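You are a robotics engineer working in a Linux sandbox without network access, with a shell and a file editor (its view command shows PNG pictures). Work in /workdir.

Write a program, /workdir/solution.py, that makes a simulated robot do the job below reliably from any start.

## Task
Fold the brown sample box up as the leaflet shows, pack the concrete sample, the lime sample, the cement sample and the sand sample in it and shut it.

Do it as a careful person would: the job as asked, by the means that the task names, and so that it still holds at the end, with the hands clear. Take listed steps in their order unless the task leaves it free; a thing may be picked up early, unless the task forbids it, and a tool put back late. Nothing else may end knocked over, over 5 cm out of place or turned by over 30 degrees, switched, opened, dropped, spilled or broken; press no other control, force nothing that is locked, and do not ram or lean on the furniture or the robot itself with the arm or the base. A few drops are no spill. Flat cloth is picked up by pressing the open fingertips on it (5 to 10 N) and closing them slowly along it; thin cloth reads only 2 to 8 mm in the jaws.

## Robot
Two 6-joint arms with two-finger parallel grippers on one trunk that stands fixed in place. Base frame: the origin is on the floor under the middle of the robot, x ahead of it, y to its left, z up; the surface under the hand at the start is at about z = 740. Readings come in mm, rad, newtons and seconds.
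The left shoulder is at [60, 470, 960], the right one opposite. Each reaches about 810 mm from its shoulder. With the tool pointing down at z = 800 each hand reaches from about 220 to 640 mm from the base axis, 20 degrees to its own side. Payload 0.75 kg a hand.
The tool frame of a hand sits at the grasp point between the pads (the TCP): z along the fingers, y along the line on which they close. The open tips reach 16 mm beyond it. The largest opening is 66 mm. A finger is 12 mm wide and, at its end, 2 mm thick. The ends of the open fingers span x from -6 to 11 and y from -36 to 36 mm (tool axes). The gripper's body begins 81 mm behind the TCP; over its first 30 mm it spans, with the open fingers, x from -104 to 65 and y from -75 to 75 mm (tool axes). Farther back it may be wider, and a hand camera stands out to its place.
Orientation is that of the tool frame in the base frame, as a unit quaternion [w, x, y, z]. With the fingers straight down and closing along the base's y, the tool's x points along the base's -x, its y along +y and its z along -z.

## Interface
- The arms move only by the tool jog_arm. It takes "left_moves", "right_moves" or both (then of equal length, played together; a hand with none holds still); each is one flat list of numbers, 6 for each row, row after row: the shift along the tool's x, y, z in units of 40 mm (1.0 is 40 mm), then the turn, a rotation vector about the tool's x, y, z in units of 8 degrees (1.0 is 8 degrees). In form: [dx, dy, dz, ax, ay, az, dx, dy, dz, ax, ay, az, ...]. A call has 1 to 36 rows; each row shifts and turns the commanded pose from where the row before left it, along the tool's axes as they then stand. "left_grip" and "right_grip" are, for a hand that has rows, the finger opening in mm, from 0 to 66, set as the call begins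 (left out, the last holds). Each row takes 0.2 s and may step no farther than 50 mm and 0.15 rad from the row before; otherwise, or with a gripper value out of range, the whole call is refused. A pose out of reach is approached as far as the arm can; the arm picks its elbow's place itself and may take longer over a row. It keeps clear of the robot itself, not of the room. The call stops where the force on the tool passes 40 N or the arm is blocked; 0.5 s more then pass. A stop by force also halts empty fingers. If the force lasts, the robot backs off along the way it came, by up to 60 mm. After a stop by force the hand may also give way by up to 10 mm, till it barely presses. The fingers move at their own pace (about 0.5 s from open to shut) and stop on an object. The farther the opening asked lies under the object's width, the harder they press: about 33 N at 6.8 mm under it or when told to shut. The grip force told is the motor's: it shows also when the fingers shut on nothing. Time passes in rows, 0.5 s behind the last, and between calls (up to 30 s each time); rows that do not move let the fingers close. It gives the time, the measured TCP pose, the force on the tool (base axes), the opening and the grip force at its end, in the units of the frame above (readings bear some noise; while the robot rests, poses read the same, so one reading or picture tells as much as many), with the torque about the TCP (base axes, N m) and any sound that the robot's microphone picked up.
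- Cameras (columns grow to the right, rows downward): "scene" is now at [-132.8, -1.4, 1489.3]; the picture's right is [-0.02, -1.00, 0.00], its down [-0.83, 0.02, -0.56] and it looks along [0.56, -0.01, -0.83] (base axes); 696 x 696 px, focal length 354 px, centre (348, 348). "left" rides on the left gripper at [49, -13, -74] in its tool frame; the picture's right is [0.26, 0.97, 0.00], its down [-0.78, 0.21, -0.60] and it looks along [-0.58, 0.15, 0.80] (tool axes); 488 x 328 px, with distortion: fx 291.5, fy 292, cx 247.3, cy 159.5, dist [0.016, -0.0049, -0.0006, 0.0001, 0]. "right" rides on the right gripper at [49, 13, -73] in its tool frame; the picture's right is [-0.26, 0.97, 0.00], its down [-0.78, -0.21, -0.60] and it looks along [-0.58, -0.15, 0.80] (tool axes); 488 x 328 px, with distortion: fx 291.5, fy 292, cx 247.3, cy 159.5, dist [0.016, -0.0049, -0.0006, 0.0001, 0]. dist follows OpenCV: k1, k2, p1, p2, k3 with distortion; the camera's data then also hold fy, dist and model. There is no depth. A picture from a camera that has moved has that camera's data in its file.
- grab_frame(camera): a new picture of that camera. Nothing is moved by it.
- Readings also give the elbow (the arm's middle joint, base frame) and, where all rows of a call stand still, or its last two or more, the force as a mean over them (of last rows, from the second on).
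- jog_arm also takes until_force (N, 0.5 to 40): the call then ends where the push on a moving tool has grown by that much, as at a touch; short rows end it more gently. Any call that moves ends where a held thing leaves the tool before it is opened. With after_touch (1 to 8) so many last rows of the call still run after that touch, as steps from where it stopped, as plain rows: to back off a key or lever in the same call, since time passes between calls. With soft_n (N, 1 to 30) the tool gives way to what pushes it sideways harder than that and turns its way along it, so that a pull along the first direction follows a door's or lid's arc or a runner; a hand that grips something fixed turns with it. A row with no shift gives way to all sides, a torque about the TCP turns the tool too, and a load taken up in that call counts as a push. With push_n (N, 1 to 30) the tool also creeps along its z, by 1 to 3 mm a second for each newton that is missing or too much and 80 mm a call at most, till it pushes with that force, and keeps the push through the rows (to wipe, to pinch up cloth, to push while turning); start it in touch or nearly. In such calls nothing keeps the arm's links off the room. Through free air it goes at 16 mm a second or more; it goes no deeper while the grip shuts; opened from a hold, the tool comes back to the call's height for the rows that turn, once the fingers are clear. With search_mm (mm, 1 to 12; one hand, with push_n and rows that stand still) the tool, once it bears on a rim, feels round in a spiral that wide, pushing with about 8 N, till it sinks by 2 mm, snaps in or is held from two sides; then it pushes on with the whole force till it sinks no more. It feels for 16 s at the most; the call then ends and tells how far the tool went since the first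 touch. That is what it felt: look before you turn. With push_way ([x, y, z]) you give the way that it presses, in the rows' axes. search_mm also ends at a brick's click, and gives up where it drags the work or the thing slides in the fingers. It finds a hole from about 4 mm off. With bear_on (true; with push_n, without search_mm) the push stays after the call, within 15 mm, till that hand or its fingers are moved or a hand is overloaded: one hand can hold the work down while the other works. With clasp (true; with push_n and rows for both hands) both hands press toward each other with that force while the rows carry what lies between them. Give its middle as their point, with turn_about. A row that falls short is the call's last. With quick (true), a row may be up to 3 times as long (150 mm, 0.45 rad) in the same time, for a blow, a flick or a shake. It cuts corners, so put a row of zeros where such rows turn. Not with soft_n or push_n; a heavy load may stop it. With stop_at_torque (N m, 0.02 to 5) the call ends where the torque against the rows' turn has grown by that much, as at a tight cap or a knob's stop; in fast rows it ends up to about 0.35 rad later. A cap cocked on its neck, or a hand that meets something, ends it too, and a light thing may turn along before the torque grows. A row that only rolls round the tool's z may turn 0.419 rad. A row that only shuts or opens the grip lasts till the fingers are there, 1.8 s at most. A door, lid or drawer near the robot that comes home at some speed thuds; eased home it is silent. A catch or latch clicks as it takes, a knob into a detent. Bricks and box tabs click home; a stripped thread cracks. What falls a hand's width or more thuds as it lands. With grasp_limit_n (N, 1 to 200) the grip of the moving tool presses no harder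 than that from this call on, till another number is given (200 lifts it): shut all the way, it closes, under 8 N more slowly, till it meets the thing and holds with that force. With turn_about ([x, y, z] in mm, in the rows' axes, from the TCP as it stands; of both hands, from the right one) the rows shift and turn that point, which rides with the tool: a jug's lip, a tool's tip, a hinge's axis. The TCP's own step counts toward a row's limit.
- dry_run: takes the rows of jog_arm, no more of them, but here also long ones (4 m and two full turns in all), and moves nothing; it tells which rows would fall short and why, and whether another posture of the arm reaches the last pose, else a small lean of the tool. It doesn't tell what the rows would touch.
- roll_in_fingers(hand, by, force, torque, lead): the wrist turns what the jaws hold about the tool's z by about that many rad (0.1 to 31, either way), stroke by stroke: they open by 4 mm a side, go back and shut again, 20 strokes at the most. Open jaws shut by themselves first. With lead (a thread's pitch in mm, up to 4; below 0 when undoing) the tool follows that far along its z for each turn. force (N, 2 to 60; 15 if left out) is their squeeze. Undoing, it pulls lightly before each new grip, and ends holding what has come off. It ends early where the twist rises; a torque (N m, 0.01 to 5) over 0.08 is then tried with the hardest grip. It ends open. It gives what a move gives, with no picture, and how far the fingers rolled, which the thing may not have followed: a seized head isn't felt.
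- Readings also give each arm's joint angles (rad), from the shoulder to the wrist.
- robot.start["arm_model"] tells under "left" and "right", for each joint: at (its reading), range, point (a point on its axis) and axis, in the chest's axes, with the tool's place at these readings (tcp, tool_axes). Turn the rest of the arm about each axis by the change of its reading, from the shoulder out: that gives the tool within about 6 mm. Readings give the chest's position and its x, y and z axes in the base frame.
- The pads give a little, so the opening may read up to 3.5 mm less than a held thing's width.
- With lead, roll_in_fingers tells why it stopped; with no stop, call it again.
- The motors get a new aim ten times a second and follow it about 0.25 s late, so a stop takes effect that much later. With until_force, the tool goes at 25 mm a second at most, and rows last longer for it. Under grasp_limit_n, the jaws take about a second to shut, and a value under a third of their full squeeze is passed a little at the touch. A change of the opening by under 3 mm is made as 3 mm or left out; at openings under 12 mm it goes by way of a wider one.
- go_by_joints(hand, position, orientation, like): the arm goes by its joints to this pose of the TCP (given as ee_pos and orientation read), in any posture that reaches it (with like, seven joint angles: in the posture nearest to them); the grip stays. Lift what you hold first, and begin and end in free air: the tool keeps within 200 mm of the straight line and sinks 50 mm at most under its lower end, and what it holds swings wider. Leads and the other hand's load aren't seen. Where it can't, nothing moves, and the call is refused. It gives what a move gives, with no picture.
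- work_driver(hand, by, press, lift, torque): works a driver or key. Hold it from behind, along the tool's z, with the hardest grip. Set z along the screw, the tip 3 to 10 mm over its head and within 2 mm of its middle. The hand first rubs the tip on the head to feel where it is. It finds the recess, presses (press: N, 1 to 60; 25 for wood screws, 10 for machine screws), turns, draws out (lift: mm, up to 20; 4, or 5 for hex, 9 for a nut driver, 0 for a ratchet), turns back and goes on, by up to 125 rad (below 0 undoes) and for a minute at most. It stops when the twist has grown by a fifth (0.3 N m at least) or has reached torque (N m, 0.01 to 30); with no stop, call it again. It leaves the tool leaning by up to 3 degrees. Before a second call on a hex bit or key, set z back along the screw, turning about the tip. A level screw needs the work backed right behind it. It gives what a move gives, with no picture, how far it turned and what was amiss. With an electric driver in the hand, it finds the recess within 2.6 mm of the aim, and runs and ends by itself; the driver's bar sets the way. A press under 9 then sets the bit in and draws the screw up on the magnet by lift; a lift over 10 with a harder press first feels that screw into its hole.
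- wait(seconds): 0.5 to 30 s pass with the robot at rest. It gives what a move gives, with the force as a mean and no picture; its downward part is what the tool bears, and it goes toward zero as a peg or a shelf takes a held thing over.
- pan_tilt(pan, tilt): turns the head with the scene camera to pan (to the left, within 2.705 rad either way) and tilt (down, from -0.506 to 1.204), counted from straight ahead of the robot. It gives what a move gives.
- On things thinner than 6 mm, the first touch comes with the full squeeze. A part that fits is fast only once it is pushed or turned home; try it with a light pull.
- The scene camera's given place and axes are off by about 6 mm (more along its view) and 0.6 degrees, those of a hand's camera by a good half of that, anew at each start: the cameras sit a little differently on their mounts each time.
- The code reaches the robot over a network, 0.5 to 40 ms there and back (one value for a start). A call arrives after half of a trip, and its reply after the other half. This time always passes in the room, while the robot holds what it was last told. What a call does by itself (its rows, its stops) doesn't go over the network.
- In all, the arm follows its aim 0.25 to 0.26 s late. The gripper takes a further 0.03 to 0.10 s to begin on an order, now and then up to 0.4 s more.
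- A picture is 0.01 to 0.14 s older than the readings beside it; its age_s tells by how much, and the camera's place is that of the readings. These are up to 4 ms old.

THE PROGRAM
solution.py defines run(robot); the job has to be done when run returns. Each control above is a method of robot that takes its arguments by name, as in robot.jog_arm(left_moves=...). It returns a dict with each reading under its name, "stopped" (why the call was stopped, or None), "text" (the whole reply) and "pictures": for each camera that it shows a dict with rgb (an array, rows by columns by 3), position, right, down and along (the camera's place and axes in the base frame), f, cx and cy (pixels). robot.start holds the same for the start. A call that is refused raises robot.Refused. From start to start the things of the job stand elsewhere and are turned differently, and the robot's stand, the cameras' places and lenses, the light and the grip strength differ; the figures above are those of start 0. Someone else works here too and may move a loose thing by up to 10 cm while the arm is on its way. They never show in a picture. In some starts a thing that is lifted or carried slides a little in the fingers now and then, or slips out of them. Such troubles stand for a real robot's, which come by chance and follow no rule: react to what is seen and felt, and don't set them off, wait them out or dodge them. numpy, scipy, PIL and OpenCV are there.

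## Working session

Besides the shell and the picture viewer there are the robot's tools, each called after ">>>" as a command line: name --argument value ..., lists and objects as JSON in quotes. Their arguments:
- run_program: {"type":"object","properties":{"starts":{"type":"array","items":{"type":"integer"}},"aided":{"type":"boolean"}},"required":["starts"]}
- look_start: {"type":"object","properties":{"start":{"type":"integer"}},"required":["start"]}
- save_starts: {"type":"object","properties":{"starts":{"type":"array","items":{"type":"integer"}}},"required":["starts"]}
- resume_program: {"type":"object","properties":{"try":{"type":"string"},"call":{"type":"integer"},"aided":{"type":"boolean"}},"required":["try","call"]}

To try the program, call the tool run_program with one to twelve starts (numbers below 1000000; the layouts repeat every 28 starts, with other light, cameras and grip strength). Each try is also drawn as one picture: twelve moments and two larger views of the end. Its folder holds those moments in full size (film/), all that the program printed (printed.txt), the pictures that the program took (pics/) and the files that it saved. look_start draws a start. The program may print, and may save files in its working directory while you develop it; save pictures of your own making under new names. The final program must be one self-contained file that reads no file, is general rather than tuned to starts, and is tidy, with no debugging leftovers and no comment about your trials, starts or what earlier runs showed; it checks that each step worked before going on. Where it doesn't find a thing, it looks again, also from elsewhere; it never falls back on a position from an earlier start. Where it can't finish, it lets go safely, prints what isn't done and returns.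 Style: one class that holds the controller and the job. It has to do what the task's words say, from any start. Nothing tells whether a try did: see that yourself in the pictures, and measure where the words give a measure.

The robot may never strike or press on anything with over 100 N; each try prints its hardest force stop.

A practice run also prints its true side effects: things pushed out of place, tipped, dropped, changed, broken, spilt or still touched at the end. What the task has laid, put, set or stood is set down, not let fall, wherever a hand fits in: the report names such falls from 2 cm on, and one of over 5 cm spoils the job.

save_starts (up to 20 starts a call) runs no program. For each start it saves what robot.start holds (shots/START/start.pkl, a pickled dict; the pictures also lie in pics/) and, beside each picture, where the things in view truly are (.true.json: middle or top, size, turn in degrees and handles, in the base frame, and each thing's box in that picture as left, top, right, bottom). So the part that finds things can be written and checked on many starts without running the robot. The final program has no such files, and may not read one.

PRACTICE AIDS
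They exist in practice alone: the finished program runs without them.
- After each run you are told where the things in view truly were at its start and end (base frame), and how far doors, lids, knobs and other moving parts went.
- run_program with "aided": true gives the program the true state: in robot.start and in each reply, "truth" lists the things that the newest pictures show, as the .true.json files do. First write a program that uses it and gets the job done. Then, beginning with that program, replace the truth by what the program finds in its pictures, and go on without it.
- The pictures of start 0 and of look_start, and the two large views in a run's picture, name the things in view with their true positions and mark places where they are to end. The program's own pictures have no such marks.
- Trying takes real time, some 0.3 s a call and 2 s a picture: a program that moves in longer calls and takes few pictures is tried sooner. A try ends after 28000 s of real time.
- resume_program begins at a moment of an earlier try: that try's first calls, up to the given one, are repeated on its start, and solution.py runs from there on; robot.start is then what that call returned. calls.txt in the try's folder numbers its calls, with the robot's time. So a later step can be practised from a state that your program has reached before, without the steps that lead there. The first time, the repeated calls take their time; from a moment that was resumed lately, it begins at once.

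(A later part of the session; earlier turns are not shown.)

```bash
cd /workdir && cat src/a_head.py src/b_ctrl.py
```

```text
"""Fold the brown sample box as its leaflet shows, pack the four samples in it and shut it.

Lengths are in mm and forces in N; angles of the job are in degrees, those of the joints in rad.
The box frame has its origin on the table under the middle of the box's floor: v points to the
lid, u along the front wall and z up.
"""
import re
from contextlib import suppress
from functools import partial

import cv2
import numpy as np
from scipy import ndimage
from scipy.optimize import least_squares
from scipy.spatial.transform import Rotation

U, V, UP = np.eye(3)
ZERO = np.zeros(3)
TABLE = 740.0

# The arms: geometry, and how the soft joints answer to a load.
HANDS = ('left', 'right')
SIDE = {'left': 1, 'right': -1}
SHOULDER = {'left': np.array([60., 470., 960.]), 'right': np.array([60., -470., 960.])}
UPPER_ARM, FOREARM, WRIST_TO_TCP = np.array([59.55, 0., 300.]), 300.0, 199.8
JOINT_LOW = np.array([-3.054, -1.815, 0.035, -3.054, -1.833, -3.054])
JOINT_HIGH = np.array([3.054, 1.222, 3.107, 3.054, 2.199, 3.054])
JOINT_STIFFNESS = np.array([43, 265, 227, 10.4, 37, 10.4])
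JOINT_LAG = np.array([1.5, 11.5, 8, 4, 5, 4]) * 1e-3
JOINT_SAG = np.array([0, -2, 0, 0, -1.5, 0]) * 1e-3
REACH = 585.0
PLATFORM_EDGE, PLATFORM_TOP = 175.0, 833.0
TIP = np.array([2.5, 0., 16.])
OPEN = 66.0

# How far the readings may be off: six joint zeros, the arm's foot, a camera's place and turn.
ARM_SPREAD = np.array([.015, .008, .008, .045, .025, .045, 4, 4, 2])
CAMERA_SPREAD = {'left': np.array([2.5, 2.5, 3, .007, .007, .007]),
                 'right': np.array([2.5, 2.5, 3, .007, .007, .007]),
                 'scene': np.array([6, 6, 10, .011, .011, .011])}

CARD = 2.9


def blank_panels():
    """The blank's panels: name -> (parent, point on the hinge, way out from it, convex outlines)."""
    def band(near, far, half_near, half_far):
        return [(-half_near, near), (half_near, near), (half_far, far), (-half_far, far)]

    tabs = [[(s * 35, -162.7), (s * 70, -162.7), (s * 69, -165), (s * 36, -165)] for s in (1, -1)]
    panels = {
        'floor': (None, (0, 0), (0, 1), [band(-71.6, 71.7, 92, 92)]),
        'front wall': ('floor', (0, -71.6), (0, -1), [band(-71.6, -114.5, 92.5, 92.5)]),
        'wall top': ('front wall', (0, -114.5), (0, -1), [band(-114.5, -121.2, 89.5, 89.5)]),
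        'inner wall': ('wall top', (0, -121.2), (0, -1), [band(-121.2, -162.7, 89.5, 87), *tabs]),
        'back wall': ('floor', (0, 71.7), (0, 1), [band(71.7, 114.8, 92.3, 92.3)]),
        'lid': ('back wall', (0, 114.8), (0, 1), [band(114.8, 247.8, 87.5, 87.5)]),
        'flap': ('lid', (0, 247.8), (0, 1), [band(247.8, 282, 82.5, 71.7)])}
    for s in (1, -1):
        for name, parent, hinge, way, outline in (
                ('side', 'floor', (91.5, 0), (1, 0),
                 [(91.5, -68.2), (135.5, -68.2), (135.5, 68.2), (91.5, 68.2)]),
                ('back ear', ('side', s), (0, 68.2), (0, 1),
                 [(95.3, 68.2), (134, 68.2), (134, 100), (124, 117.3), (95.3, 117.3)]),
                ('front ear', ('side', s), (0, -68.2), (0, -1),
                 [(95.3, -68.2), (134.5, -68.2), (134.5, -104), (123, -124), (95.3, -124)]),
                ('wing', 'lid', (87, 0), (1, 0),
                 [(87, 239), (123.5, 227.3), (123.5, 157.7), (113, 139), (98, 124), (87, 120.7)])):
            mirror = np.array([s, 1])
            panels[name, s] = (parent, hinge * mirror, way * mirror, [outline * mirror])
    return panels


def slab_faces(outline):
    """Outward normals and offsets of the faces of a piece of card with this convex outline."""
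    corners = np.array(outline, float)
    edges = np.roll(corners, -1, 0) - corners
    normals = np.c_[edges[:, 1], -edges[:, 0]] / np.hypot(*edges.T)[:, None]
    normals *= np.sign(((corners - corners.mean(0)) * normals).sum(1))[:, None]
    return (np.vstack([np.c_[normals, np.zeros(len(corners))], UP, -UP]),
            np.r_[(corners * normals).sum(1), CARD, 0])


def rim_points(outlines):
    """Points along the upper and lower edges of a panel, and the way of the edge at each."""
    rows = []
    for outline in outlines:
        corners = np.array(outline, float)
        for a, b in zip(corners, np.roll(corners, -1, 0)):
            length = np.linalg.norm(b - a)
            for t in np.linspace(3, length - 3, int(length // 5)) if length > 9 else []:
                rows += [[*(a + (b - a) * t / length), z, *(b - a) / length, 0] for z in (0, CARD)]
    return np.array(rows)


PANELS = blank_panels()
FRONT = ['front wall', 'wall top', 'inner wall']
FRONT_WIDTHS = (43, 6.7, 41.4)
BACK = ['back wall', 'lid']
SLABS = [(i, *slab_faces(o)) for i, panel in enumerate(PANELS.values()) for o in panel[3]]
RIM = np.vstack([rim_points(panel[3]) for panel in PANELS.values()])
RIM_PANEL = np.concatenate([[i] * len(rim_points(p[3])) for i, p in enumerate(PANELS.values())])


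def unit(vector):
    return np.asarray(vector, float) / np.linalg.norm(vector)


def spin(vector):
    """The rotation matrix of a rotation vector."""
    return cv2.Rodrigues(np.array(vector, float))[0]


def turn(axis, degrees):
    return spin(unit(axis) * np.radians(degrees))


def turn_between(start, end):
    """The rotation vector, in the start's axes, that leads from one orientation to another."""
    return Rotation.from_matrix(start.T @ end).as_rotvec()


def cos_sin(degrees):
    return np.array([np.cos(np.radians(degrees)), np.sin(np.radians(degrees))])


def wrap(degrees):
    return (degrees + 180) % 360 - 180


def leaning(towards, lean, outwards=None, tilt=0):
    """Tool axes that point down with the camera on the side of `towards`; the hand's top leans
    that way by `lean` and then towards `outwards`, along which the fingers close, by `tilt`."""
    axes = turn(np.cross(UP, towards), lean) @ np.column_stack([towards, np.cross(towards, UP), -UP])
    return turn(np.cross(UP, outwards), tilt) @ axes if tilt else axes


def arm_links(hand, q):
    """The TCP's place and axes at these joint angles, and each joint's point and axis."""
    shoulder = SHOULDER[hand]
    waist = spin(UP * q[0])
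    elbow = shoulder + waist @ spin(V * q[1]) @ UPPER_ARM
    forearm = waist @ spin(V * (q[1] + q[2]))
    wrist = elbow + forearm[:, 2] * FOREARM
    rolled = forearm @ spin(UP * q[3])
    axes = rolled @ spin(V * q[4]) @ spin(UP * q[5])
    points = np.array([shoulder, shoulder, elbow, wrist, wrist, wrist])
    joint_axes = np.array([UP, waist[:, 1], waist[:, 1], forearm[:, 2], rolled[:, 1], axes[:, 2]])
    return wrist + axes[:, 2] * WRIST_TO_TCP, axes, points, joint_axes


def arm_joints(hand, tcp, axes):
    """The joint angles for a pose of the TCP, or None if it is well out of reach."""
    wrist = tcp - WRIST_TO_TCP * axes[:, 2] - SHOULDER[hand]
    upper, crank = np.linalg.norm(UPPER_ARM), np.arctan2(UPPER_ARM[0], UPPER_ARM[2])
    cosine = (wrist @ wrist - upper ** 2 - FOREARM ** 2) / (2 * upper * FOREARM)
    if not -1 < cosine < 1.1:
        return None
    cosine = min(cosine, 1)
    bend = np.arccos(cosine)
    waist = np.arctan2(wrist[1], wrist[0])
    pitch = (np.arctan2(np.hypot(*wrist[:2]), wrist[2]) - crank
             - np.arctan2(FOREARM * np.sin(bend), upper + FOREARM * cosine))
    m = (spin(UP * waist) @ spin(V * (pitch + bend + crank))).T @ axes
    return np.array([waist, pitch, bend + crank, np.arctan2(m[1, 2], m[0, 2]),
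                     np.arccos(np.clip(m[2, 2], -1, 1)), np.arctan2(m[2, 1], -m[2, 0])])


def panel_frames(pose, folds):
    """For a box at pose (x, y, yaw) with these fold angles: each panel's turn and shift, which
    lead from the flat blank's coordinates to the base frame."""
    frames = {None: (turn(UP, pose[2]), np.array([pose[0], pose[1], TABLE]))}
    for name, (parent, hinge, way, _) in PANELS.items():
        axes, origin = frames[parent]
        if folds.get(name):
            fold, point = turn([way[1], -way[0], 0], folds[name]), np.array([*hinge, CARD / 2])
            axes, origin = axes @ fold, origin + axes @ (point - fold @ point)
        frames[name] = axes, origin
    return tuple(np.array([frames[name][k] for name in PANELS]) for k in (0, 1))


def on_panels(frames, panels, points):
    """Where points of the flat blank, each on its panel, lie in the base frame."""
    return np.einsum('nij,nj->ni', frames[0][panels], points) + frames[1][panels]


def project(view, points):
    """The pixels at which a view shows these points; far outside for those behind it."""
    seen = (points - view['eye']) @ view['axes']
    return seen[..., :2] / np.maximum(seen[..., 2:], 1) * view['focal'] + view['centre']


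def rays(view, pixels):
    flat = (pixels - view['centre']) / view['focal']
    return np.concatenate([flat, np.ones_like(flat[..., :1])], -1) @ view['axes'].T


def on_level(view, pixels, height):
    """The points at this height over the table that a view shows at these pixels."""
    ways = rays(view, np.asarray(pixels, float))
    return view['eye'] + ways * (TABLE + height - view['eye'][2]) / np.minimum(ways[..., 2:], -1e-6)


def shows_card(view, frames, pixels):
    """Whether the box, folded as the frames say, covers each of these pixels."""
    ways, covered = rays(view, pixels), np.zeros(len(pixels), bool)
    for panel, normals, offsets in SLABS:
        normals = normals @ frames[0][panel].T
        room = offsets - normals @ (view['eye'] - frames[1][panel])
        rate = normals @ ways.T + 1e-12
        depth = room[:, None] / rate
        covered |= np.where(rate < 0, depth, 0).max(0) < np.where(rate > 0, depth, np.inf).min(0)
    return covered


def sample(image, pixels):
    """An image's values at these pixels; NaN outside of it."""
    grid = np.clip(pixels, -9, 9999).astype(np.float32).reshape(-1, pixels.shape[-2], 2)
    values = cv2.remap(image, grid, None, cv2.INTER_LINEAR, borderMode=cv2.BORDER_CONSTANT,
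                       borderValue=(np.nan,) * 3)
    return values.reshape(pixels.shape[:-1] + image.shape[2:])


def contrast(image, inside, outside):
    """At each place of an image: its mean under one mask less its mean under another."""
    weights = inside / inside.sum() - outside / max(outside.sum(), 1)
    return cv2.matchTemplate(np.float32(np.nan_to_num(image)), np.float32(weights), cv2.TM_CCORR)


def table_grid(xs, ys, height=0):
    x, y = np.meshgrid(xs, ys, indexing='ij')
    return np.stack([x, y, np.full(x.shape, TABLE + height)], -1)


LEAFLET_WIDTH, LEAFLET_SLOPE = 420.0, 0.5

JAR_RADIUS, JAR_HEIGHT, JAR_LID = 23.5, 32.0, 13.0
BLOCK = np.array([70., 40., 28.])
CARRY_HEIGHT = 62
CONCRETE = 'concrete sample'
# The jars are told apart by their lids: how much of each lid's colour a pixel has.
LID_COLOURS = {
    'lime sample': lambda red, green, blue: np.log(red / green) / .65 - .25,
    'cement sample': lambda red, green, blue: np.log(green / np.maximum(red, blue)) / .35,
    'sand sample': lambda red, green, blue: np.log(np.minimum(green, red) / blue) / .5 - .45}
SAMPLES = (CONCRETE, *LID_COLOURS)


def corner_cloud(low, high):
    """Points over the surface of a block."""
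    ticks = [np.linspace(a, b, int(np.ceil((b - a) / 12)) + 1) for a, b in zip(low, high)]
    grid = np.stack(np.meshgrid(*ticks, indexing='ij'), -1).reshape(-1, 3)
    return grid[((grid == low) | (grid == high)).any(1)]


# The gripper's rail, wrist, camera and spare mount, in tool axes.
HAND_BODY = {hand: np.vstack([corner_cloud(*block) for block in (
    ((-22, -75, -111), (28, 75, -81)), ((-25, -32, -200), (25, 32, -111)),
    ((28, -13 * s - 18, -111), (66, -13 * s + 18, -68)), ((-108, -23, -140), (-25, 23, -92)))])
    for hand, s in SIDE.items()}
# The room that a carried sample takes up around the aimed point.
LOAD = corner_cloud((-36, -36, -19), (36, 36, 13))


def finger_cloud(width):
    """Points on the tapering fingers at this opening, in tool axes."""
    back = np.arange(0, 98, 8.)
    swell = np.minimum(back, 73) * .34
    return np.vstack([np.c_[2.5 + x * (5.5 + swell), y * (width / 2 + (2 + swell) * outer), 16 - back]
                      for x in (-1, 0, 1) for y in (-1, 1) for outer in (0, 1)])


class BoxPacker:
    """The controller of the two arms, the sight, and the job."""

    def __init__(self, robot):
        self.robot = robot
        self.reading = robot.start
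        self.clicks = 0
        self.in_step = True
        self.arm_error = {hand: np.zeros(9) for hand in HANDS}
        self.camera_error = {camera: np.zeros(6) for camera in CAMERA_SPREAD}
        self.table_colour = {}
        self.mount = {}
        self.commanded, self.aimed, self.joints, self.lag, self.trim = {}, {}, {}, {}, {}
        for hand in HANDS:
            tcp, axes = self.read_pose(hand)
            picture = robot.start['pictures'][hand]
            self.mount[hand] = (axes.T @ (picture['position'] - tcp), axes.T @ self.axes_of(picture))
            self.take_command(hand, tcp, axes)
        self.box = np.zeros(3)
        self.folds = {}
        self.folding = []
        self.front_hand, self.lid_hand = HANDS
        self.holding_down = self.in_hand = None
        self.samples, self.to_pack = {}, SAMPLES
        self.leaflet = None
        self.table_edge = 0.0

    # ---------------------------------------------------------------- the arms

    def read_pose(self, hand):
        w, x, y, z = self.reading[hand + '_orientation']
        return np.array(self.reading[hand + '_ee_pos'], float), Rotation.from_quat([x, y, z, w]).as_matrix()

    def read_joints(self, hand):
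        angles, s = self.reading[hand + '_joint angles'], -SIDE[hand]
        return np.array([s * angles[0], angles[1], angles[3], s * angles[4], angles[5], s * angles[6]])

    def true_pose(self, hand, q=None, error=None):
        """Where the TCP truly is at these readings of the joints."""
        error = self.arm_error[hand] if error is None else error
        tcp, axes = arm_links(hand, (self.read_joints(hand) if q is None else q) + error[:6])[:2]
        return tcp + error[6:], axes

    def take_command(self, hand, tcp, axes):
        """Note the pose that the robot now holds as its command for this hand."""
        self.commanded[hand] = tcp, axes
        self.joints[hand] = self.read_joints(hand)
        self.aimed[hand] = (*self.true_pose(hand), ZERO, ZERO)
        self.lag[hand], self.trim[hand] = np.zeros(6), np.zeros(6)

    def joints_for(self, hand, aim):
        """The readings at which the hand meets an aim: (point, tool axes, that point in the tool
        frame, force to exert there). None if the arm cannot get there."""
        point, axes, offset, _ = aim
        q = arm_joints(hand, point - axes @ offset - self.arm_error[hand][6:], axes)
        if q is None:
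            return None
        q = q - self.arm_error[hand][:6]
        return q if (q > JOINT_LOW).all() and (q < JOINT_HIGH).all() else None

    def stretch(self, hand, aim):
        """How far the wrist is from the shoulder at an aim."""
        point, axes, offset, _ = aim
        wrist = point - axes @ (offset + UP * WRIST_TO_TCP)
        return np.linalg.norm(wrist - self.arm_error[hand][6:] - SHOULDER[hand])

    def at_ease(self, hand, aim, room):
        """Whether the hand meets an aim well within its joints' ranges, and with this much room round it."""
        q = self.joints_for(hand, aim)
        return (q is not None and q[4] > .3 and abs(q[3]) < 2.1 and abs(q[5]) < 2.7
                and self.stretch(hand, aim) < REACH and self.clearance(hand, aim) > room)

    def command_for(self, hand, aim):
        """The pose to command so that the soft joints come to rest at the aim, with its force."""
        q = self.joints_for(hand, aim)
        if q is None:
            raise RuntimeError(f'the {hand} hand cannot reach {aim[0].round()}')
        q = q + self.trim[hand]
        self.lag[hand] = np.clip(self.lag[hand] + 4 * (q - self.joints[hand]), -JOINT_LAG, JOINT_LAG)
        self.joints[hand] = q
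        tcp, axes, points, joint_axes = arm_links(hand, q)
        torque = np.cross(joint_axes, tcp + axes @ aim[2] - points) @ aim[3] / 1000
        q = q + torque / JOINT_STIFFNESS + self.lag[hand] + JOINT_SAG
        return arm_links(hand, np.clip(q, JOINT_LOW + .005, JOINT_HIGH - .005))[:2]

    def note(self, reply):
        self.reading = {**self.reading, **reply}
        self.clicks += sum(line.count('click') for line in reply['text'].split('\n') if 'heard' in line)

    def move(self, paths, grip=None, step=30, rows=1, force_step=3, **options):
        """Lead each hand through its aims, all in step, by at most `step` mm a row."""
        paths = {hand: path if isinstance(path, list) else [path] for hand, path in paths.items()}
        goals = []
        for leg in range(max(map(len, paths.values()))):
            count, legs = rows, {}
            for hand, path in paths.items():
                point, axes, offset, force = aim = path[min(leg, len(path) - 1)]
                point0, axes0, offset0, force0 = self.aimed[hand]
                point0, twist = point0 + axes0 @ (offset - offset0), turn_between(axes0, axes)
                legs[hand] = point0, point - point0, axes0, twist, offset, force0, force - force0
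                self.aimed[hand] = aim
                count = max(count, np.linalg.norm(point - point0) / step, np.linalg.norm(twist) / .14,
                            np.linalg.norm(force - force0) / force_step)
            for t in np.linspace(0, 1, int(np.ceil(count - 1e-6)) + 1)[1:]:
                goals.append({
                    hand: self.command_for(hand, (point + shift * t, axes @ spin(twist * t), offset, force + rise * t))
                    for hand, (point, shift, axes, twist, offset, force, rise) in legs.items()})
        options.update({hand + '_grip': float(width) for hand, width in (grip or {}).items()})
        self.jog(goals, options)

    def rows_to(self, goals):
        """The rows of one call that lead through the first of these goals (a pose for each hand),
        and the number of the row at which each is reached."""
        rows, ends = {hand: [] for hand in goals[0]}, [0]
        for goal in goals:
            legs = {hand: (tcp - self.commanded[hand][0], turn_between(self.commanded[hand][1], axes))
                    for hand, (tcp, axes) in goal.items()}
            count = 1 + int(max(max(np.linalg.norm(shift) / 49, np.linalg.norm(twist) / .148)
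                                for shift, twist in legs.values()))
            if ends[-1] + count > 36:
                break
            for hand, (shift, twist) in legs.items():
                for i in range(count):
                    axes = self.commanded[hand][1] @ spin(twist * i / count)
                    rows[hand] += (np.r_[axes.T @ shift / 40, np.degrees(twist) / 8] / count).tolist()
            ends.append(ends[-1] + count)
            self.commanded.update(goal)
        return {hand + '_moves': moves for hand, moves in rows.items()}, ends[1:]

    def jog(self, goals, options):
        """Command these goals, one a row. Card that springs from the fingers is no reason to give up."""
        repeats = 3
        while goals:
            moves, ends = self.rows_to(goals)
            self.note(self.robot.jog_arm(**moves, **options))
            short = re.search(r'\w+ hand out of reach.*', self.reading['text'])
            if stop := self.reading['stopped'] or short and short.group():
                self.in_step, repeats = False, repeats - 1
                if self.in_hand or 'left the tool' not in stop or not repeats:
                    for hand in HANDS:
                        self.take_command(hand, *self.read_pose(hand))
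                    raise RuntimeError(stop)
                goals = [{**self.commanded, **goal} for goal in goals]
                self.commanded = {hand: self.read_pose(hand) for hand in HANDS}
                ends = [end for end in ends if end < int(re.search(r'\d+', stop).group())]
            goals = goals[len(ends):]

    def make_up(self, hand):
        """From now on, add to the hand's commands most of what its readings differ from the aim."""
        miss = self.joints_for(hand, self.aimed[hand]) - self.read_joints(hand)
        self.trim[hand] = self.trim[hand] + .8 * miss * (abs(miss) > .0012)

    def settle(self, *hands):
        """In free air: bring the hands exactly to their aims."""
        for _ in range(2):
            for hand in hands:
                self.make_up(hand)
            self.move({hand: self.aimed[hand] for hand in hands})

    def lead(self, hand, aims, step=6):
        """Lead a hand through aims against a springy load, making up for its miss at each."""
        for aim in aims:
            self.make_up(hand)
            self.move({hand: aim}, step=step)

    def wait(self, seconds):
        self.note(self.robot.wait(seconds=seconds))

    @staticmethod
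    def above(aim, height=110):
        """An aim lifted to this height if it is lower, and without its force."""
        point, axes, offset, _ = aim
        return np.array([*point[:2], max(point[2], TABLE + height)]), axes, offset, ZERO

    @staticmethod
    def backed(aim, distance, aside=0):
        """An aim drawn back along the fingers, and shifted towards the camera's side."""
        return aim[0] + aim[1] @ [aside, 0, -distance], *aim[1:]

    def way_between(self, hand, start, end):
        """Aims along which the joints turn evenly from one aim to another, with no dip between."""
        ends = [self.joints_for(hand, aim) for aim in (start, end)]
        if ends[0] is None or ends[1] is None:
            raise RuntimeError(f'the {hand} hand cannot reach {end[0].round()}')
        way, low, change = [], (start[0] + start[1] @ (end[2] - start[2]))[2], abs(ends[1] - ends[0])
        count = max(change.max() / .12, np.linalg.norm(turn_between(start[1], end[1])) / .11, change[:3].max() / .07)
        for t in np.linspace(0, 1, int(count) + 2)[1:]:
            tcp, axes = self.true_pose(hand, ends[0] + (ends[1] - ends[0]) * t)
            way.append(self.above((tcp + axes @ end[2], axes, end[2], ZERO), low + (end[0][2] - low) * t - TABLE))
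        return way

    def route(self, hand, aims, height):
        """The way from where the hand is to over these aims: round the leaflet, and at this height or as
        the box demands."""
        way = [self.above(self.aimed[hand], height)]
        for aim in aims:
            way += self.way_between(hand, way[-1], self.above(aim, height))
        if self.leaflet and any(shifts := ndimage.maximum_filter1d([self.detour(hand, aim) for aim in way], 3)):
            way = [way[0], *((aim[0] - shift * U, *aim[1:]) for aim, shift in zip(way, shifts)), way[-1]]
        return list(map(self.above, way, ndimage.maximum_filter1d([self.clear_height(hand, aim) for aim in way], 3)))

    def travel(self, aims, grip=None, height=110):
        """Lift the hands and take them over their aims."""
        self.trim.update({hand: np.zeros(6) for hand in aims})
        self.move({hand: self.route(hand, [aim], height) for hand, aim in aims.items()}, grip, step=45)

    def detour(self, hand, aim):
        """How far an aim has to be drawn towards the robot for the hand to pass the leaflet."""
        cloud = self.hand_cloud(hand, aim)
        return next((shift for shift in range(0, 200, 10) if self.leaflet_gap(cloud - shift * U).min() > 35), 0)

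    def clear_height(self, hand, aim):
        """The height to which an aim has to be lifted for the hand and its load to be over the box."""
        cloud = np.vstack([self.hand_cloud(hand, aim), aim[0] + LOAD * (self.in_hand == hand)])
        top = on_panels(panel_frames(self.box, self.folds), RIM_PANEL, RIM[:, :3])[:, 2].max()
        margin = 24 if top > TABLE + 100 else 12
        rises = np.arange(0, top + margin - cloud[:, 2].min(), 6)[::-1]
        return aim[0][2] - TABLE + next((rise + 8 for rise in rises if self.card_gap(cloud + rise * UP) < margin), 0)

    def park(self, *hands):
        """Take the hands to their own sides, out of the scene camera's way."""
        rests = {hand: (np.array([310., SIDE[hand] * 500, 975.]), leaning(-U, 0), TIP, ZERO) for hand in hands}
        rests = {hand: aim for hand, aim in rests.items() if np.linalg.norm(aim[0] - self.aimed[hand][0]) > 40}
        if rests:
            self.travel(rests)
        if len(hands) == 2 and not self.in_step:
            self.get_in_step()

    def get_in_step(self):
        """A stop leaves the robot's command unknown by some millimetres: set it outright."""
        for hand in HANDS:
            tcp, axes = self.read_pose(hand)
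            self.note(self.robot.go_by_joints(
                hand=hand, position=tcp.tolist(), like=self.reading[hand + '_joint angles'],
                orientation=np.roll(Rotation.from_matrix(axes).as_quat(), 1).tolist()))
            self.commanded[hand] = tcp, axes
        self.in_step = True

    @staticmethod
    def hand_cloud(hand, aim, width=OPEN):
        """Points over the hand's body and its fingers at an aim."""
        point, axes, offset, _ = aim
        return point + (np.vstack([HAND_BODY[hand], finger_cloud(width)]) - offset) @ axes.T

    def clearance(self, hand, aim, width=OPEN):
        """The room that the hand has at an aim from the table, the platform and the leaflet."""
        cloud = self.hand_cloud(hand, aim, width)
        platform = np.hypot(np.maximum(cloud[:, 0] - PLATFORM_EDGE, 0),
                            np.maximum(cloud[:, 2] - PLATFORM_TOP, 0))
        table = cloud[:len(HAND_BODY[hand]), 2].min() - TABLE + 15
        return min(table, platform.min(), self.leaflet_gap(cloud).min())

    def card_gap(self, points):
        """How far these points keep from the box's card."""
        turns, shifts = panel_frames(self.box, self.folds)
        return min(((points - shifts[i]) @ (turns[i] @ normals.T) - offsets).max(1).min() for i, normals, offsets in SLABS)

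    def leaflet_gap(self, points):
        """How far points are in front of the leaflet or beside it."""
        middle, along = self.leaflet
        away = points - middle
        ahead = away @ np.cross(UP, along) + LEAFLET_SLOPE * away[:, 2]
        beside = np.maximum(abs(away @ along) - LEAFLET_WIDTH / 2 - 10, 0)
        return np.hypot(np.maximum(ahead, 0), beside)
```

```bash
cd /workdir && cat src/c_sight.py src/d_find.py
```

```text
    # ---------------------------------------------------------------- sight

    @staticmethod
    def axes_of(picture):
        axes = np.column_stack([picture['right'], picture['down'], picture['along']])
        return Rotation.from_matrix(axes).as_matrix()

    def look(self, camera):
        reply = self.robot.grab_frame(camera=camera)
        self.note(reply)
        return self.view_of(camera, reply['pictures'][camera])

    def view_of(self, camera, picture):
        """A picture made ready for measuring."""
        focal = np.array([picture['f'], picture.get('fy', picture['f'])])
        centre = np.array([picture['cx'], picture['cy']])
        rgb = np.asarray(picture['rgb'], np.float32)
        if 'dist' in picture:
            matrix = np.array([[focal[0], 0, centre[0]], [0, focal[1], centre[1]], [0, 0, 1]])
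            rgb = cv2.undistort(rgb, matrix, np.array(picture['dist'], float))
        view = self.placed({'camera': camera, 'raw': rgb, 'focal': focal, 'centre': centre,
                            'q': self.read_joints(camera) if camera in HANDS else None,
                            'told': (np.array(picture['position'], float), self.axes_of(picture))})
        if camera not in self.table_colour:
            self.learn_table([view])
        return self.graded(view)

    def learn_table(self, views):
        """Take the table's colour from views of one camera: the lighter and least red of what lies ahead."""
        grid = table_grid(np.arange(330, 530, 6), np.arange(-480, 480, 6))
        colours = np.vstack([sample(cv2.blur(view['raw'], (3, 3)), project(view, grid)).reshape(-1, 3) for view in views])
        colours = colours[colours[:, 1] > .72 * np.nanpercentile(colours[:, 1], 80)]
        hue = colours[:, 0] / colours[:, 2]
        self.table_colour[views[0]['camera']] = np.median(colours[hue < np.percentile(hue, 5) * 1.15], 0)

    def graded(self, view):
        """The view with its colours set against the table's, and a map of how far each pixel is card."""
        camera, rgb = view['camera'], cv2.GaussianBlur(view['raw'], (0, 0), .7)
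        view['burnt'] = rgb.min(2) > 249
        # Where the light has filled red and green, only the lack of blue is left to tell card by.
        glare = np.clip((rgb[..., :2].min(2) - 247) / 5, 0, 1) * np.clip((250 - rgb[..., 2]) / 18, 0, .8)
        view['rgb'] = rgb = rgb / self.table_colour[camera]
        red, green, blue = cv2.split(cv2.blur(rgb, (3, 3)) + .01)
        other = ((green < .66) & (red < 1.2 * blue)) | (red > 1.45 * green) | (green > 1.6 * blue)
        other = cv2.dilate(other.astype(np.uint8), np.ones((3, 3) if camera == 'scene' else (7, 7)))
        card = (rgb[..., 0] - rgb[..., 2]) / .35
        view['card'] = np.where(other, np.nan, np.where(glare > 0, np.maximum(card, glare), card)).astype(np.float32)
        return view

    def placed(self, view, arm_error=None, camera_error=None):
        """The view with its camera where it truly is."""
        camera = view['camera']
        error = self.camera_error[camera] if camera_error is None else camera_error
        eye, axes = view['told']
        if camera in HANDS:
            read_tcp, read_axes = arm_links(camera, view['q'])[:2]
            tcp, true_axes = self.true_pose(camera, view['q'], arm_error)
            change = true_axes @ read_axes.T
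            eye, axes = tcp + change @ (eye - read_tcp), change @ axes
        return {**view, 'eye': eye + axes @ error[:3], 'axes': axes @ spin(error[3:])}

    @staticmethod
    def match_outline(view, frames, radius):
        """Pair points of the box's silhouette with the card's edge, sought `radius` pixels to either
        side. Gives the points' places in RIM, the edge's pixels, its normals, and how many were sought."""
        points = on_panels(frames, RIM_PANEL, RIM[:, :3])
        pixels = project(view, points)
        index = np.flatnonzero(np.isfinite(sample(view['card'], pixels)))
        if len(index) == 0:
            return index, np.zeros((0, 2)), np.zeros((0, 2)), 0
        ahead = on_panels(frames, RIM_PANEL[index], RIM[index, :3] + RIM[index, 3:])
        pixels = pixels[index]
        normals = (project(view, ahead) - pixels) @ np.array([[0, 1], [-1, 0]])
        normals /= np.linalg.norm(normals, axis=1)[:, None] + 1e-9
        broad = np.maximum(2.5, 4 * view['focal'][0] / np.linalg.norm(points[index] - view['eye'], axis=1))
        sides = [shows_card(view, frames, pixels + normals * np.reshape(reach, (-1, 1)))
                 for reach in (-broad, -.05, .05, broad)]
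        edge = (sides[0] == sides[1]) & (sides[1] != sides[2]) & (sides[2] == sides[3])
        if not edge.any():
            return index[:0], np.zeros((0, 2)), np.zeros((0, 2)), 0
        index, pixels = index[edge], pixels[edge]
        normals = normals[edge] * np.where(sides[1][edge], 1, -1)[:, None]
        steps = np.arange(-radius - 2.5, radius + 2.6, .5)
        profile = sample(view['card'], pixels[:, None] + normals[:, None] * steps[:, None])
        drop = profile[:, :-10] + profile[:, 2:-8] - profile[:, 8:-2] - profile[:, 10:]
        steps, sought = steps[5:-5], np.isfinite(drop[:, drop.shape[1] // 2]).sum()
        best = np.nan_to_num(drop * (1 - .3 * abs(steps) / radius)).argmax(1)
        window = np.clip(best[:, None] + np.arange(11), 0, profile.shape[1] - 1)
        cut = np.take_along_axis(profile, window, 1)
        inside, outside = cut[:, :2].mean(1), cut[:, -2:].mean(1)
        found = (inside - outside > .35) & (outside < .5) & np.isfinite(cut).all(1)
        share = (cut[found] - outside[found, None]) / (inside - outside)[found, None]
        shift = steps[best[found]] + .5 * (np.clip(share, 0, 1)[:, 1:-1].sum(1) - 4.5)
        return index[found], pixels[found] + normals[found] * shift[:, None], normals[found], sought

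    def fit(self, model, start, mean, spread, radii):
        """Fit the numbers x so that the box's silhouette lies on the card's edges. model(x) gives
        pairs of a view and panel frames. Returns x, and each view's share of edges met."""
        def misses(x):
            return [((project(view, on_panels(frames, RIM_PANEL[index], RIM[index, :3])) - pixels)
                     * normals).sum(1) for (view, frames), (index, pixels, normals, _) in zip(model(x), matches)]

        def residuals(scaled):
            miss = np.concatenate(misses(mean + scaled * spread))
            soft = max(.7, radius / 6)
            return np.r_[np.sign(miss) * np.sqrt(np.log1p((miss / soft) ** 2)) * .5, scaled]

        x = np.array(start, float)
        for radius in radii:
            matches = [self.match_outline(view, frames, radius * (.4 if view['camera'] == 'scene' else 1) + 1)
                       for view, frames in model(x)]
            result = least_squares(residuals, (x - mean) / spread, max_nfev=6, ftol=1e-3)
            x = mean + result.x * spread
        return x, [(abs(miss) < 1.5).sum() / max(match[3], 30) for miss, match in zip(misses(x), matches)]

    def track(self, views, free=(), shift=4., radii=(12, 6, 3)):
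        """Update the box's pose, and the angles of the folds named in `free`, from these views.
        Returns the share of the silhouette that the best of the views confirms."""
        def model(x):
            frames = panel_frames(x[:3], {**self.folds, **dict(zip(free, x[3:]))})
            return [(view, frames) for view in views]

        start = np.r_[self.box, [self.folds.get(name, 0) for name in free]]
        x, shares = self.fit(model, start, start, np.r_[shift, shift, shift / 2, [10] * len(free)], radii)
        self.box = x[:3]
        self.folds.update(zip(free, x[3:]))
        return max(shares)

    def find_blank(self, view):
        """Seek the flat blank all over the table. Returns how well it was found."""
        cell = 4.
        xs, ys = np.arange(40, 880, cell), np.arange(-660, 660, cell)
        card = np.nan_to_num(np.clip(sample(view['card'], project(view, table_grid(xs, ys))), 0, 1) - .5)
        ticks = np.arange(-64, 65) * cell
        flat = np.zeros((len(ticks),) * 2, np.float32)
        for panel in PANELS.values():
            for outline in panel[3]:
                corners = (np.array(outline) - [0, 60])[:, ::-1] / cell + 64
                cv2.fillConvexPoly(flat, np.round(corners * 16).astype(np.int32), 1, shift=4)
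        pattern = 2 * flat - cv2.dilate(flat, np.ones((15, 15)))
        found = []
        for yaw in range(0, 360, 4):
            turned = cv2.warpAffine(pattern, cv2.getRotationMatrix2D((64, 64), yaw, 1), flat.shape)
            _, score, _, (j, i) = cv2.minMaxLoc(cv2.matchTemplate(card, turned, cv2.TM_CCORR))
            found.append((score, *(np.array([xs[i + 64], ys[j + 64]]) - 60 * cos_sin(yaw + 90)), yaw))
        first = max(found)
        second = max(f for f in found if abs(wrap(f[3] - first[3])) > 90)
        self.folds, tried = {}, []
        for _, x, y, yaw in (first, second):
            self.box = np.array([x, y, wrap(yaw)], float)
            tried.append((self.track([view], shift=15, radii=(15, 8, 4, 3)), tuple(self.box)))
        share, box = max(tried)
        self.box = np.array(box)
        return share

    def find_surroundings(self, view):
        """The table's near edge, and the line on which the leaflet stands."""
        xs, ys = np.arange(170, 950, 3.), np.arange(-560, 560, 4.)
        colours = np.nan_to_num(sample(view['rgb'], project(view, table_grid(xs, ys))))
        light = colours.min(2)
        rise = np.median(light[3:] - light[:-3], 1)
        self.table_edge = xs[np.flatnonzero((abs(rise) > .05) & (xs[3:] < 380)).max(initial=0)]
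        light = np.where(xs[:, None] > 400, np.clip(light, .95, 1.25), 1)
        offsets, found = np.moveaxis(np.mgrid[-40:41, -64:65], 0, -1) * [3, 4], []
        for yaw in range(-28, 29):
            behind, along = offsets @ cos_sin(yaw), abs(offsets @ cos_sin(yaw + 90)) - LEAFLET_WIDTH / 2
            margin = (behind > 0) & (behind < 24) & (along < 0)
            _, score, _, (j, i) = cv2.minMaxLoc(contrast(light, margin, (abs(behind) < 24) & (along < 30) & ~margin))
            found.append((score, xs[i + 40], ys[j + 64], yaw))
        score, x, y, yaw = max(found)
        if score < .06:
            raise RuntimeError('the leaflet is not in view')
        self.leaflet = np.array([x, y, TABLE]), np.r_[cos_sin(yaw + 90), 0]

    def find_sample(self, view, name, near=None, span=0):
        """Seek a sample all over the table, or near a place. Gives (x, y, yaw), or None."""
        cell, margin = 3. if near is None else 1.5, 66
        xs, ys = ((np.arange(150, 820, cell), np.arange(-680, 680, cell)) if near is None else
                  [c + np.arange(-span - margin, span + margin, cell) for c in near[:2]])
        grid = table_grid(xs, ys, BLOCK[2] if name == CONCRETE else JAR_HEIGHT - JAR_LID / 2)
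        colours = cv2.split(sample(view['rgb'], project(view, grid)) + .01)
        half = int(margin / cell)
        offsets = np.moveaxis(np.mgrid[-half:half + 1, -half:half + 1], 0, -1) * cell
        sight = grid[len(xs) // 2, len(ys) // 2] - view['eye']
        if name == CONCRETE:
            scores = self.block_scores(colours, offsets, sight, cell, view['camera'] in HANDS)
        else:
            scores = {0: self.jar_scores(LID_COLOURS[name](*colours), offsets, sight)}
        free = self.leaflet_gap(table_grid(xs, ys).reshape(-1, 3)).reshape(grid.shape[:2]) > 25
        free &= (xs > self.table_edge)[:, None]
        found = []
        for yaw, score in scores.items():
            _, score, _, (j, i) = cv2.minMaxLoc(score * free[half:-half, half:-half])
            found.append((score, xs[i + half], ys[j + half], yaw))
        score, *place = max(found)
        return np.array(place) if score > (.5 if name == CONCRETE else .33) else None

    @staticmethod
    def jar_scores(colour, offsets, sight):
        """How well each place of a map of a lid's colour fits the lid, with its skirt as it is seen."""
        skirt = sight[:2] / sight[2] * JAR_LID
        rim = np.min([np.linalg.norm(offsets - skirt * t, axis=2) for t in np.linspace(-.5, .5, 5)], 0) - JAR_RADIUS
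        return contrast(np.clip(colour, 0, 1), (rim < 0) & (rim > -14), (rim >= 0) & (rim < 9))

    @staticmethod
    def block_scores(colours, offsets, sight, cell, close):
        """For each yaw, how well each place of a map of colours fits the block: its top is lighter than the
        table beyond its side faces, and from close by shows lettering, even where the light hides its edges."""
        red, green, blue = colours
        stroke = np.ones((int(9 / cell) | 1,) * 2)
        plain = (green > .55) & (red < 1.3 * blue) & (red > .85 * blue) & (green < 1.25 * blue)
        light = np.uint8(np.clip(np.where(plain, green, np.median(np.r_[green[plain], 1])) * 128, 0, 255))
        light = np.where(plain, light / cv2.medianBlur(light, int(130 / cell) | 1), .9)
        light = 5 * np.clip(cv2.morphologyEx(light, cv2.MORPH_CLOSE, stroke), *((.8, 1.3) if close else (1, 1.2)))
        ground = cv2.morphologyEx(np.nan_to_num(blue, nan=1), cv2.MORPH_CLOSE, stroke)
        lettering = 12 * close * np.clip(ground - blue - .12, 0, .25) * (cv2.erode(ground, stroke, iterations=2) > .7)
        foot, scores = sight[:2] * BLOCK[2] / (sight[2] - BLOCK[2]), {}
        for yaw in range(0, 180, 4 if cell < 2 else 12):
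            ways = np.array([cos_sin(yaw + 90 * k) for k in range(4)])
            beyond = np.array([(offsets - foot * t) @ ways.T - BLOCK[[0, 1, 0, 1]] / 2 for t in np.linspace(0, 1, 5)])
            top, outline, edge = beyond[0].max(2), beyond.max(3).min(0), beyond[0].argmax(2)
            edges = [contrast(light, (top < 0) & (top > -9) & (edge == k), (outline >= 0) & (outline < 7) & (edge == k))
                     for k in range(4)]
            label = (abs(offsets @ ways[:2].T) < (19, 7)).all(2)
            scores[yaw] = (np.min(edges, 0) + np.mean(edges, 0)) / 2 + contrast(lettering, label, (top < 0) & ~label)
        return scores

    def viewing_aim(self, hand, target, bearing, elevation, distance, roll=0):
        """The aim at which the hand's camera looks at a target from this bearing and elevation."""
        back = np.r_[cos_sin(bearing) * cos_sin(elevation)[0], cos_sin(elevation)[1]]
        right = unit(np.cross(UP, back))
        camera = turn(back, roll) @ np.column_stack([right, np.cross(-back, right), -back]) @ turn(U, -9)
        axes = camera @ self.mount[hand][1].T
        return target + back * distance + axes @ (TIP - self.mount[hand][0]), axes, TIP, ZERO

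    def bearing(self, hand, point):
        """The direction, in degrees, from a point to the hand's shoulder."""
        return np.degrees(np.arctan2(*(SHOULDER[hand] - point)[1::-1]))

    def survey_aims(self, hand, count=8):
        """Aims from which the hand sees the blank, as unlike each other as can be."""
        aims = []
        for v, bearing, elevation, distance, roll in np.ndindex(2, 5, 4, 3, 3):
            target = self.at(0, 150 * v - 20, 0)
            aim = self.viewing_aim(hand, target, self.bearing(hand, target) + 25 * (bearing - 2),
                                   28 + 14 * elevation, 230 + 55 * distance, 35 * (roll - 1))
            q = self.joints_for(hand, aim)
            if (q is not None and q[4] > .4 and abs(q[3]) < 1.2 and abs(q[5]) < 2.4
                    and 85 < aim[0][2] - TABLE < 200 and self.stretch(hand, aim) < REACH
                    and self.clearance(hand, aim) > 60):
                aims.append((q, aim))
        if len(aims) < count:
            raise RuntimeError(f'the {hand} hand has no view of the blank')
        joints, chosen = np.array([q for q, _ in aims]), [0]
        while len(chosen) < count:
            chosen.append(np.linalg.norm(joints[:, None] - joints[chosen], axis=2).min(1).argmax())
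        route, q = [], self.joints[hand]
        while chosen:
            nearest = min(chosen, key=lambda i: abs(joints[i] - q).max())
            chosen.remove(nearest)
            route.append(aims[nearest][1])
            q = joints[nearest]
        return route

    def calibrate(self):
        """Find how far the readings of the arms and cameras are off, from views of the flat blank."""
        self.park(*HANDS)
        self.note(self.robot.pan_tilt(pan=0., tilt=.95))
        scenes, views = [], []
        for hand in HANDS:
            for _ in range(3):
                scene = self.see_blank()
                before, seen = self.box.copy(), []
                self.find_surroundings(scene)
                for aim in self.survey_aims(hand):
                    self.travel({hand: aim}, {hand: OPEN}, height=80)
                    self.wait(.5)
                    seen.append(self.look(hand))
                self.park(hand)
                self.see_blank()
                if np.linalg.norm(self.box - before) < 2:
                    break
            self.learn_table(seen)
            scenes.append(before)
            views.append([scene, *map(self.graded, seen)])
        self.adjust(scenes, views)
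        self.find_surroundings(self.look('scene'))
        self.front_hand, self.lid_hand = HANDS[::self.near_side()]

    def adjust(self, boxes, views):
        """Fit the errors of both arms and all cameras, and the blank's pose, to both hands' views."""
        def model(x):
            arms, cameras = dict(zip(HANDS, x[6:24].reshape(2, 9))), dict(zip(CAMERA_SPREAD, x[24:].reshape(3, 6)))
            frames = [panel_frames(pose, {}) for pose in x[:6].reshape(2, 3)]
            return [(self.placed(view, arms.get(view['camera']), cameras[view['camera']]), frame)
                    for frame, series in zip(frames, views) for view in series]

        spread = np.r_[[30, 30, 5] * 2, ARM_SPREAD, ARM_SPREAD, np.ravel(list(CAMERA_SPREAD.values()))]
        mean = np.r_[np.ravel(boxes), np.zeros(36)]
        x, shares = self.fit(model, mean, mean, spread, (60, 45, 30, 20, 12, 6, 3, 3))
        if min(np.median(part) for part in np.array_split(shares, 2)) < .6:
            raise RuntimeError('the views of the blank do not agree')
        self.box = x[3:6]
        self.arm_error = dict(zip(HANDS, x[6:24].reshape(2, 9)))
        self.camera_error = dict(zip(CAMERA_SPREAD, x[24:].reshape(3, 6)))
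        for hand in HANDS:
            self.aimed[hand] = (*self.true_pose(hand), ZERO, ZERO)

    def see_blank(self):
        for _ in range(3):
            view = self.look('scene')
            if self.find_blank(view) > .45:
                return view
        raise RuntimeError('the flat box is not in view')

    def box_axes(self):
        return turn(UP, self.box[2])

    def at(self, u, v, z):
        """A point of the box frame in the base frame."""
        return np.array([self.box[0], self.box[1], TABLE]) + self.box_axes() @ [u, v, z]
```

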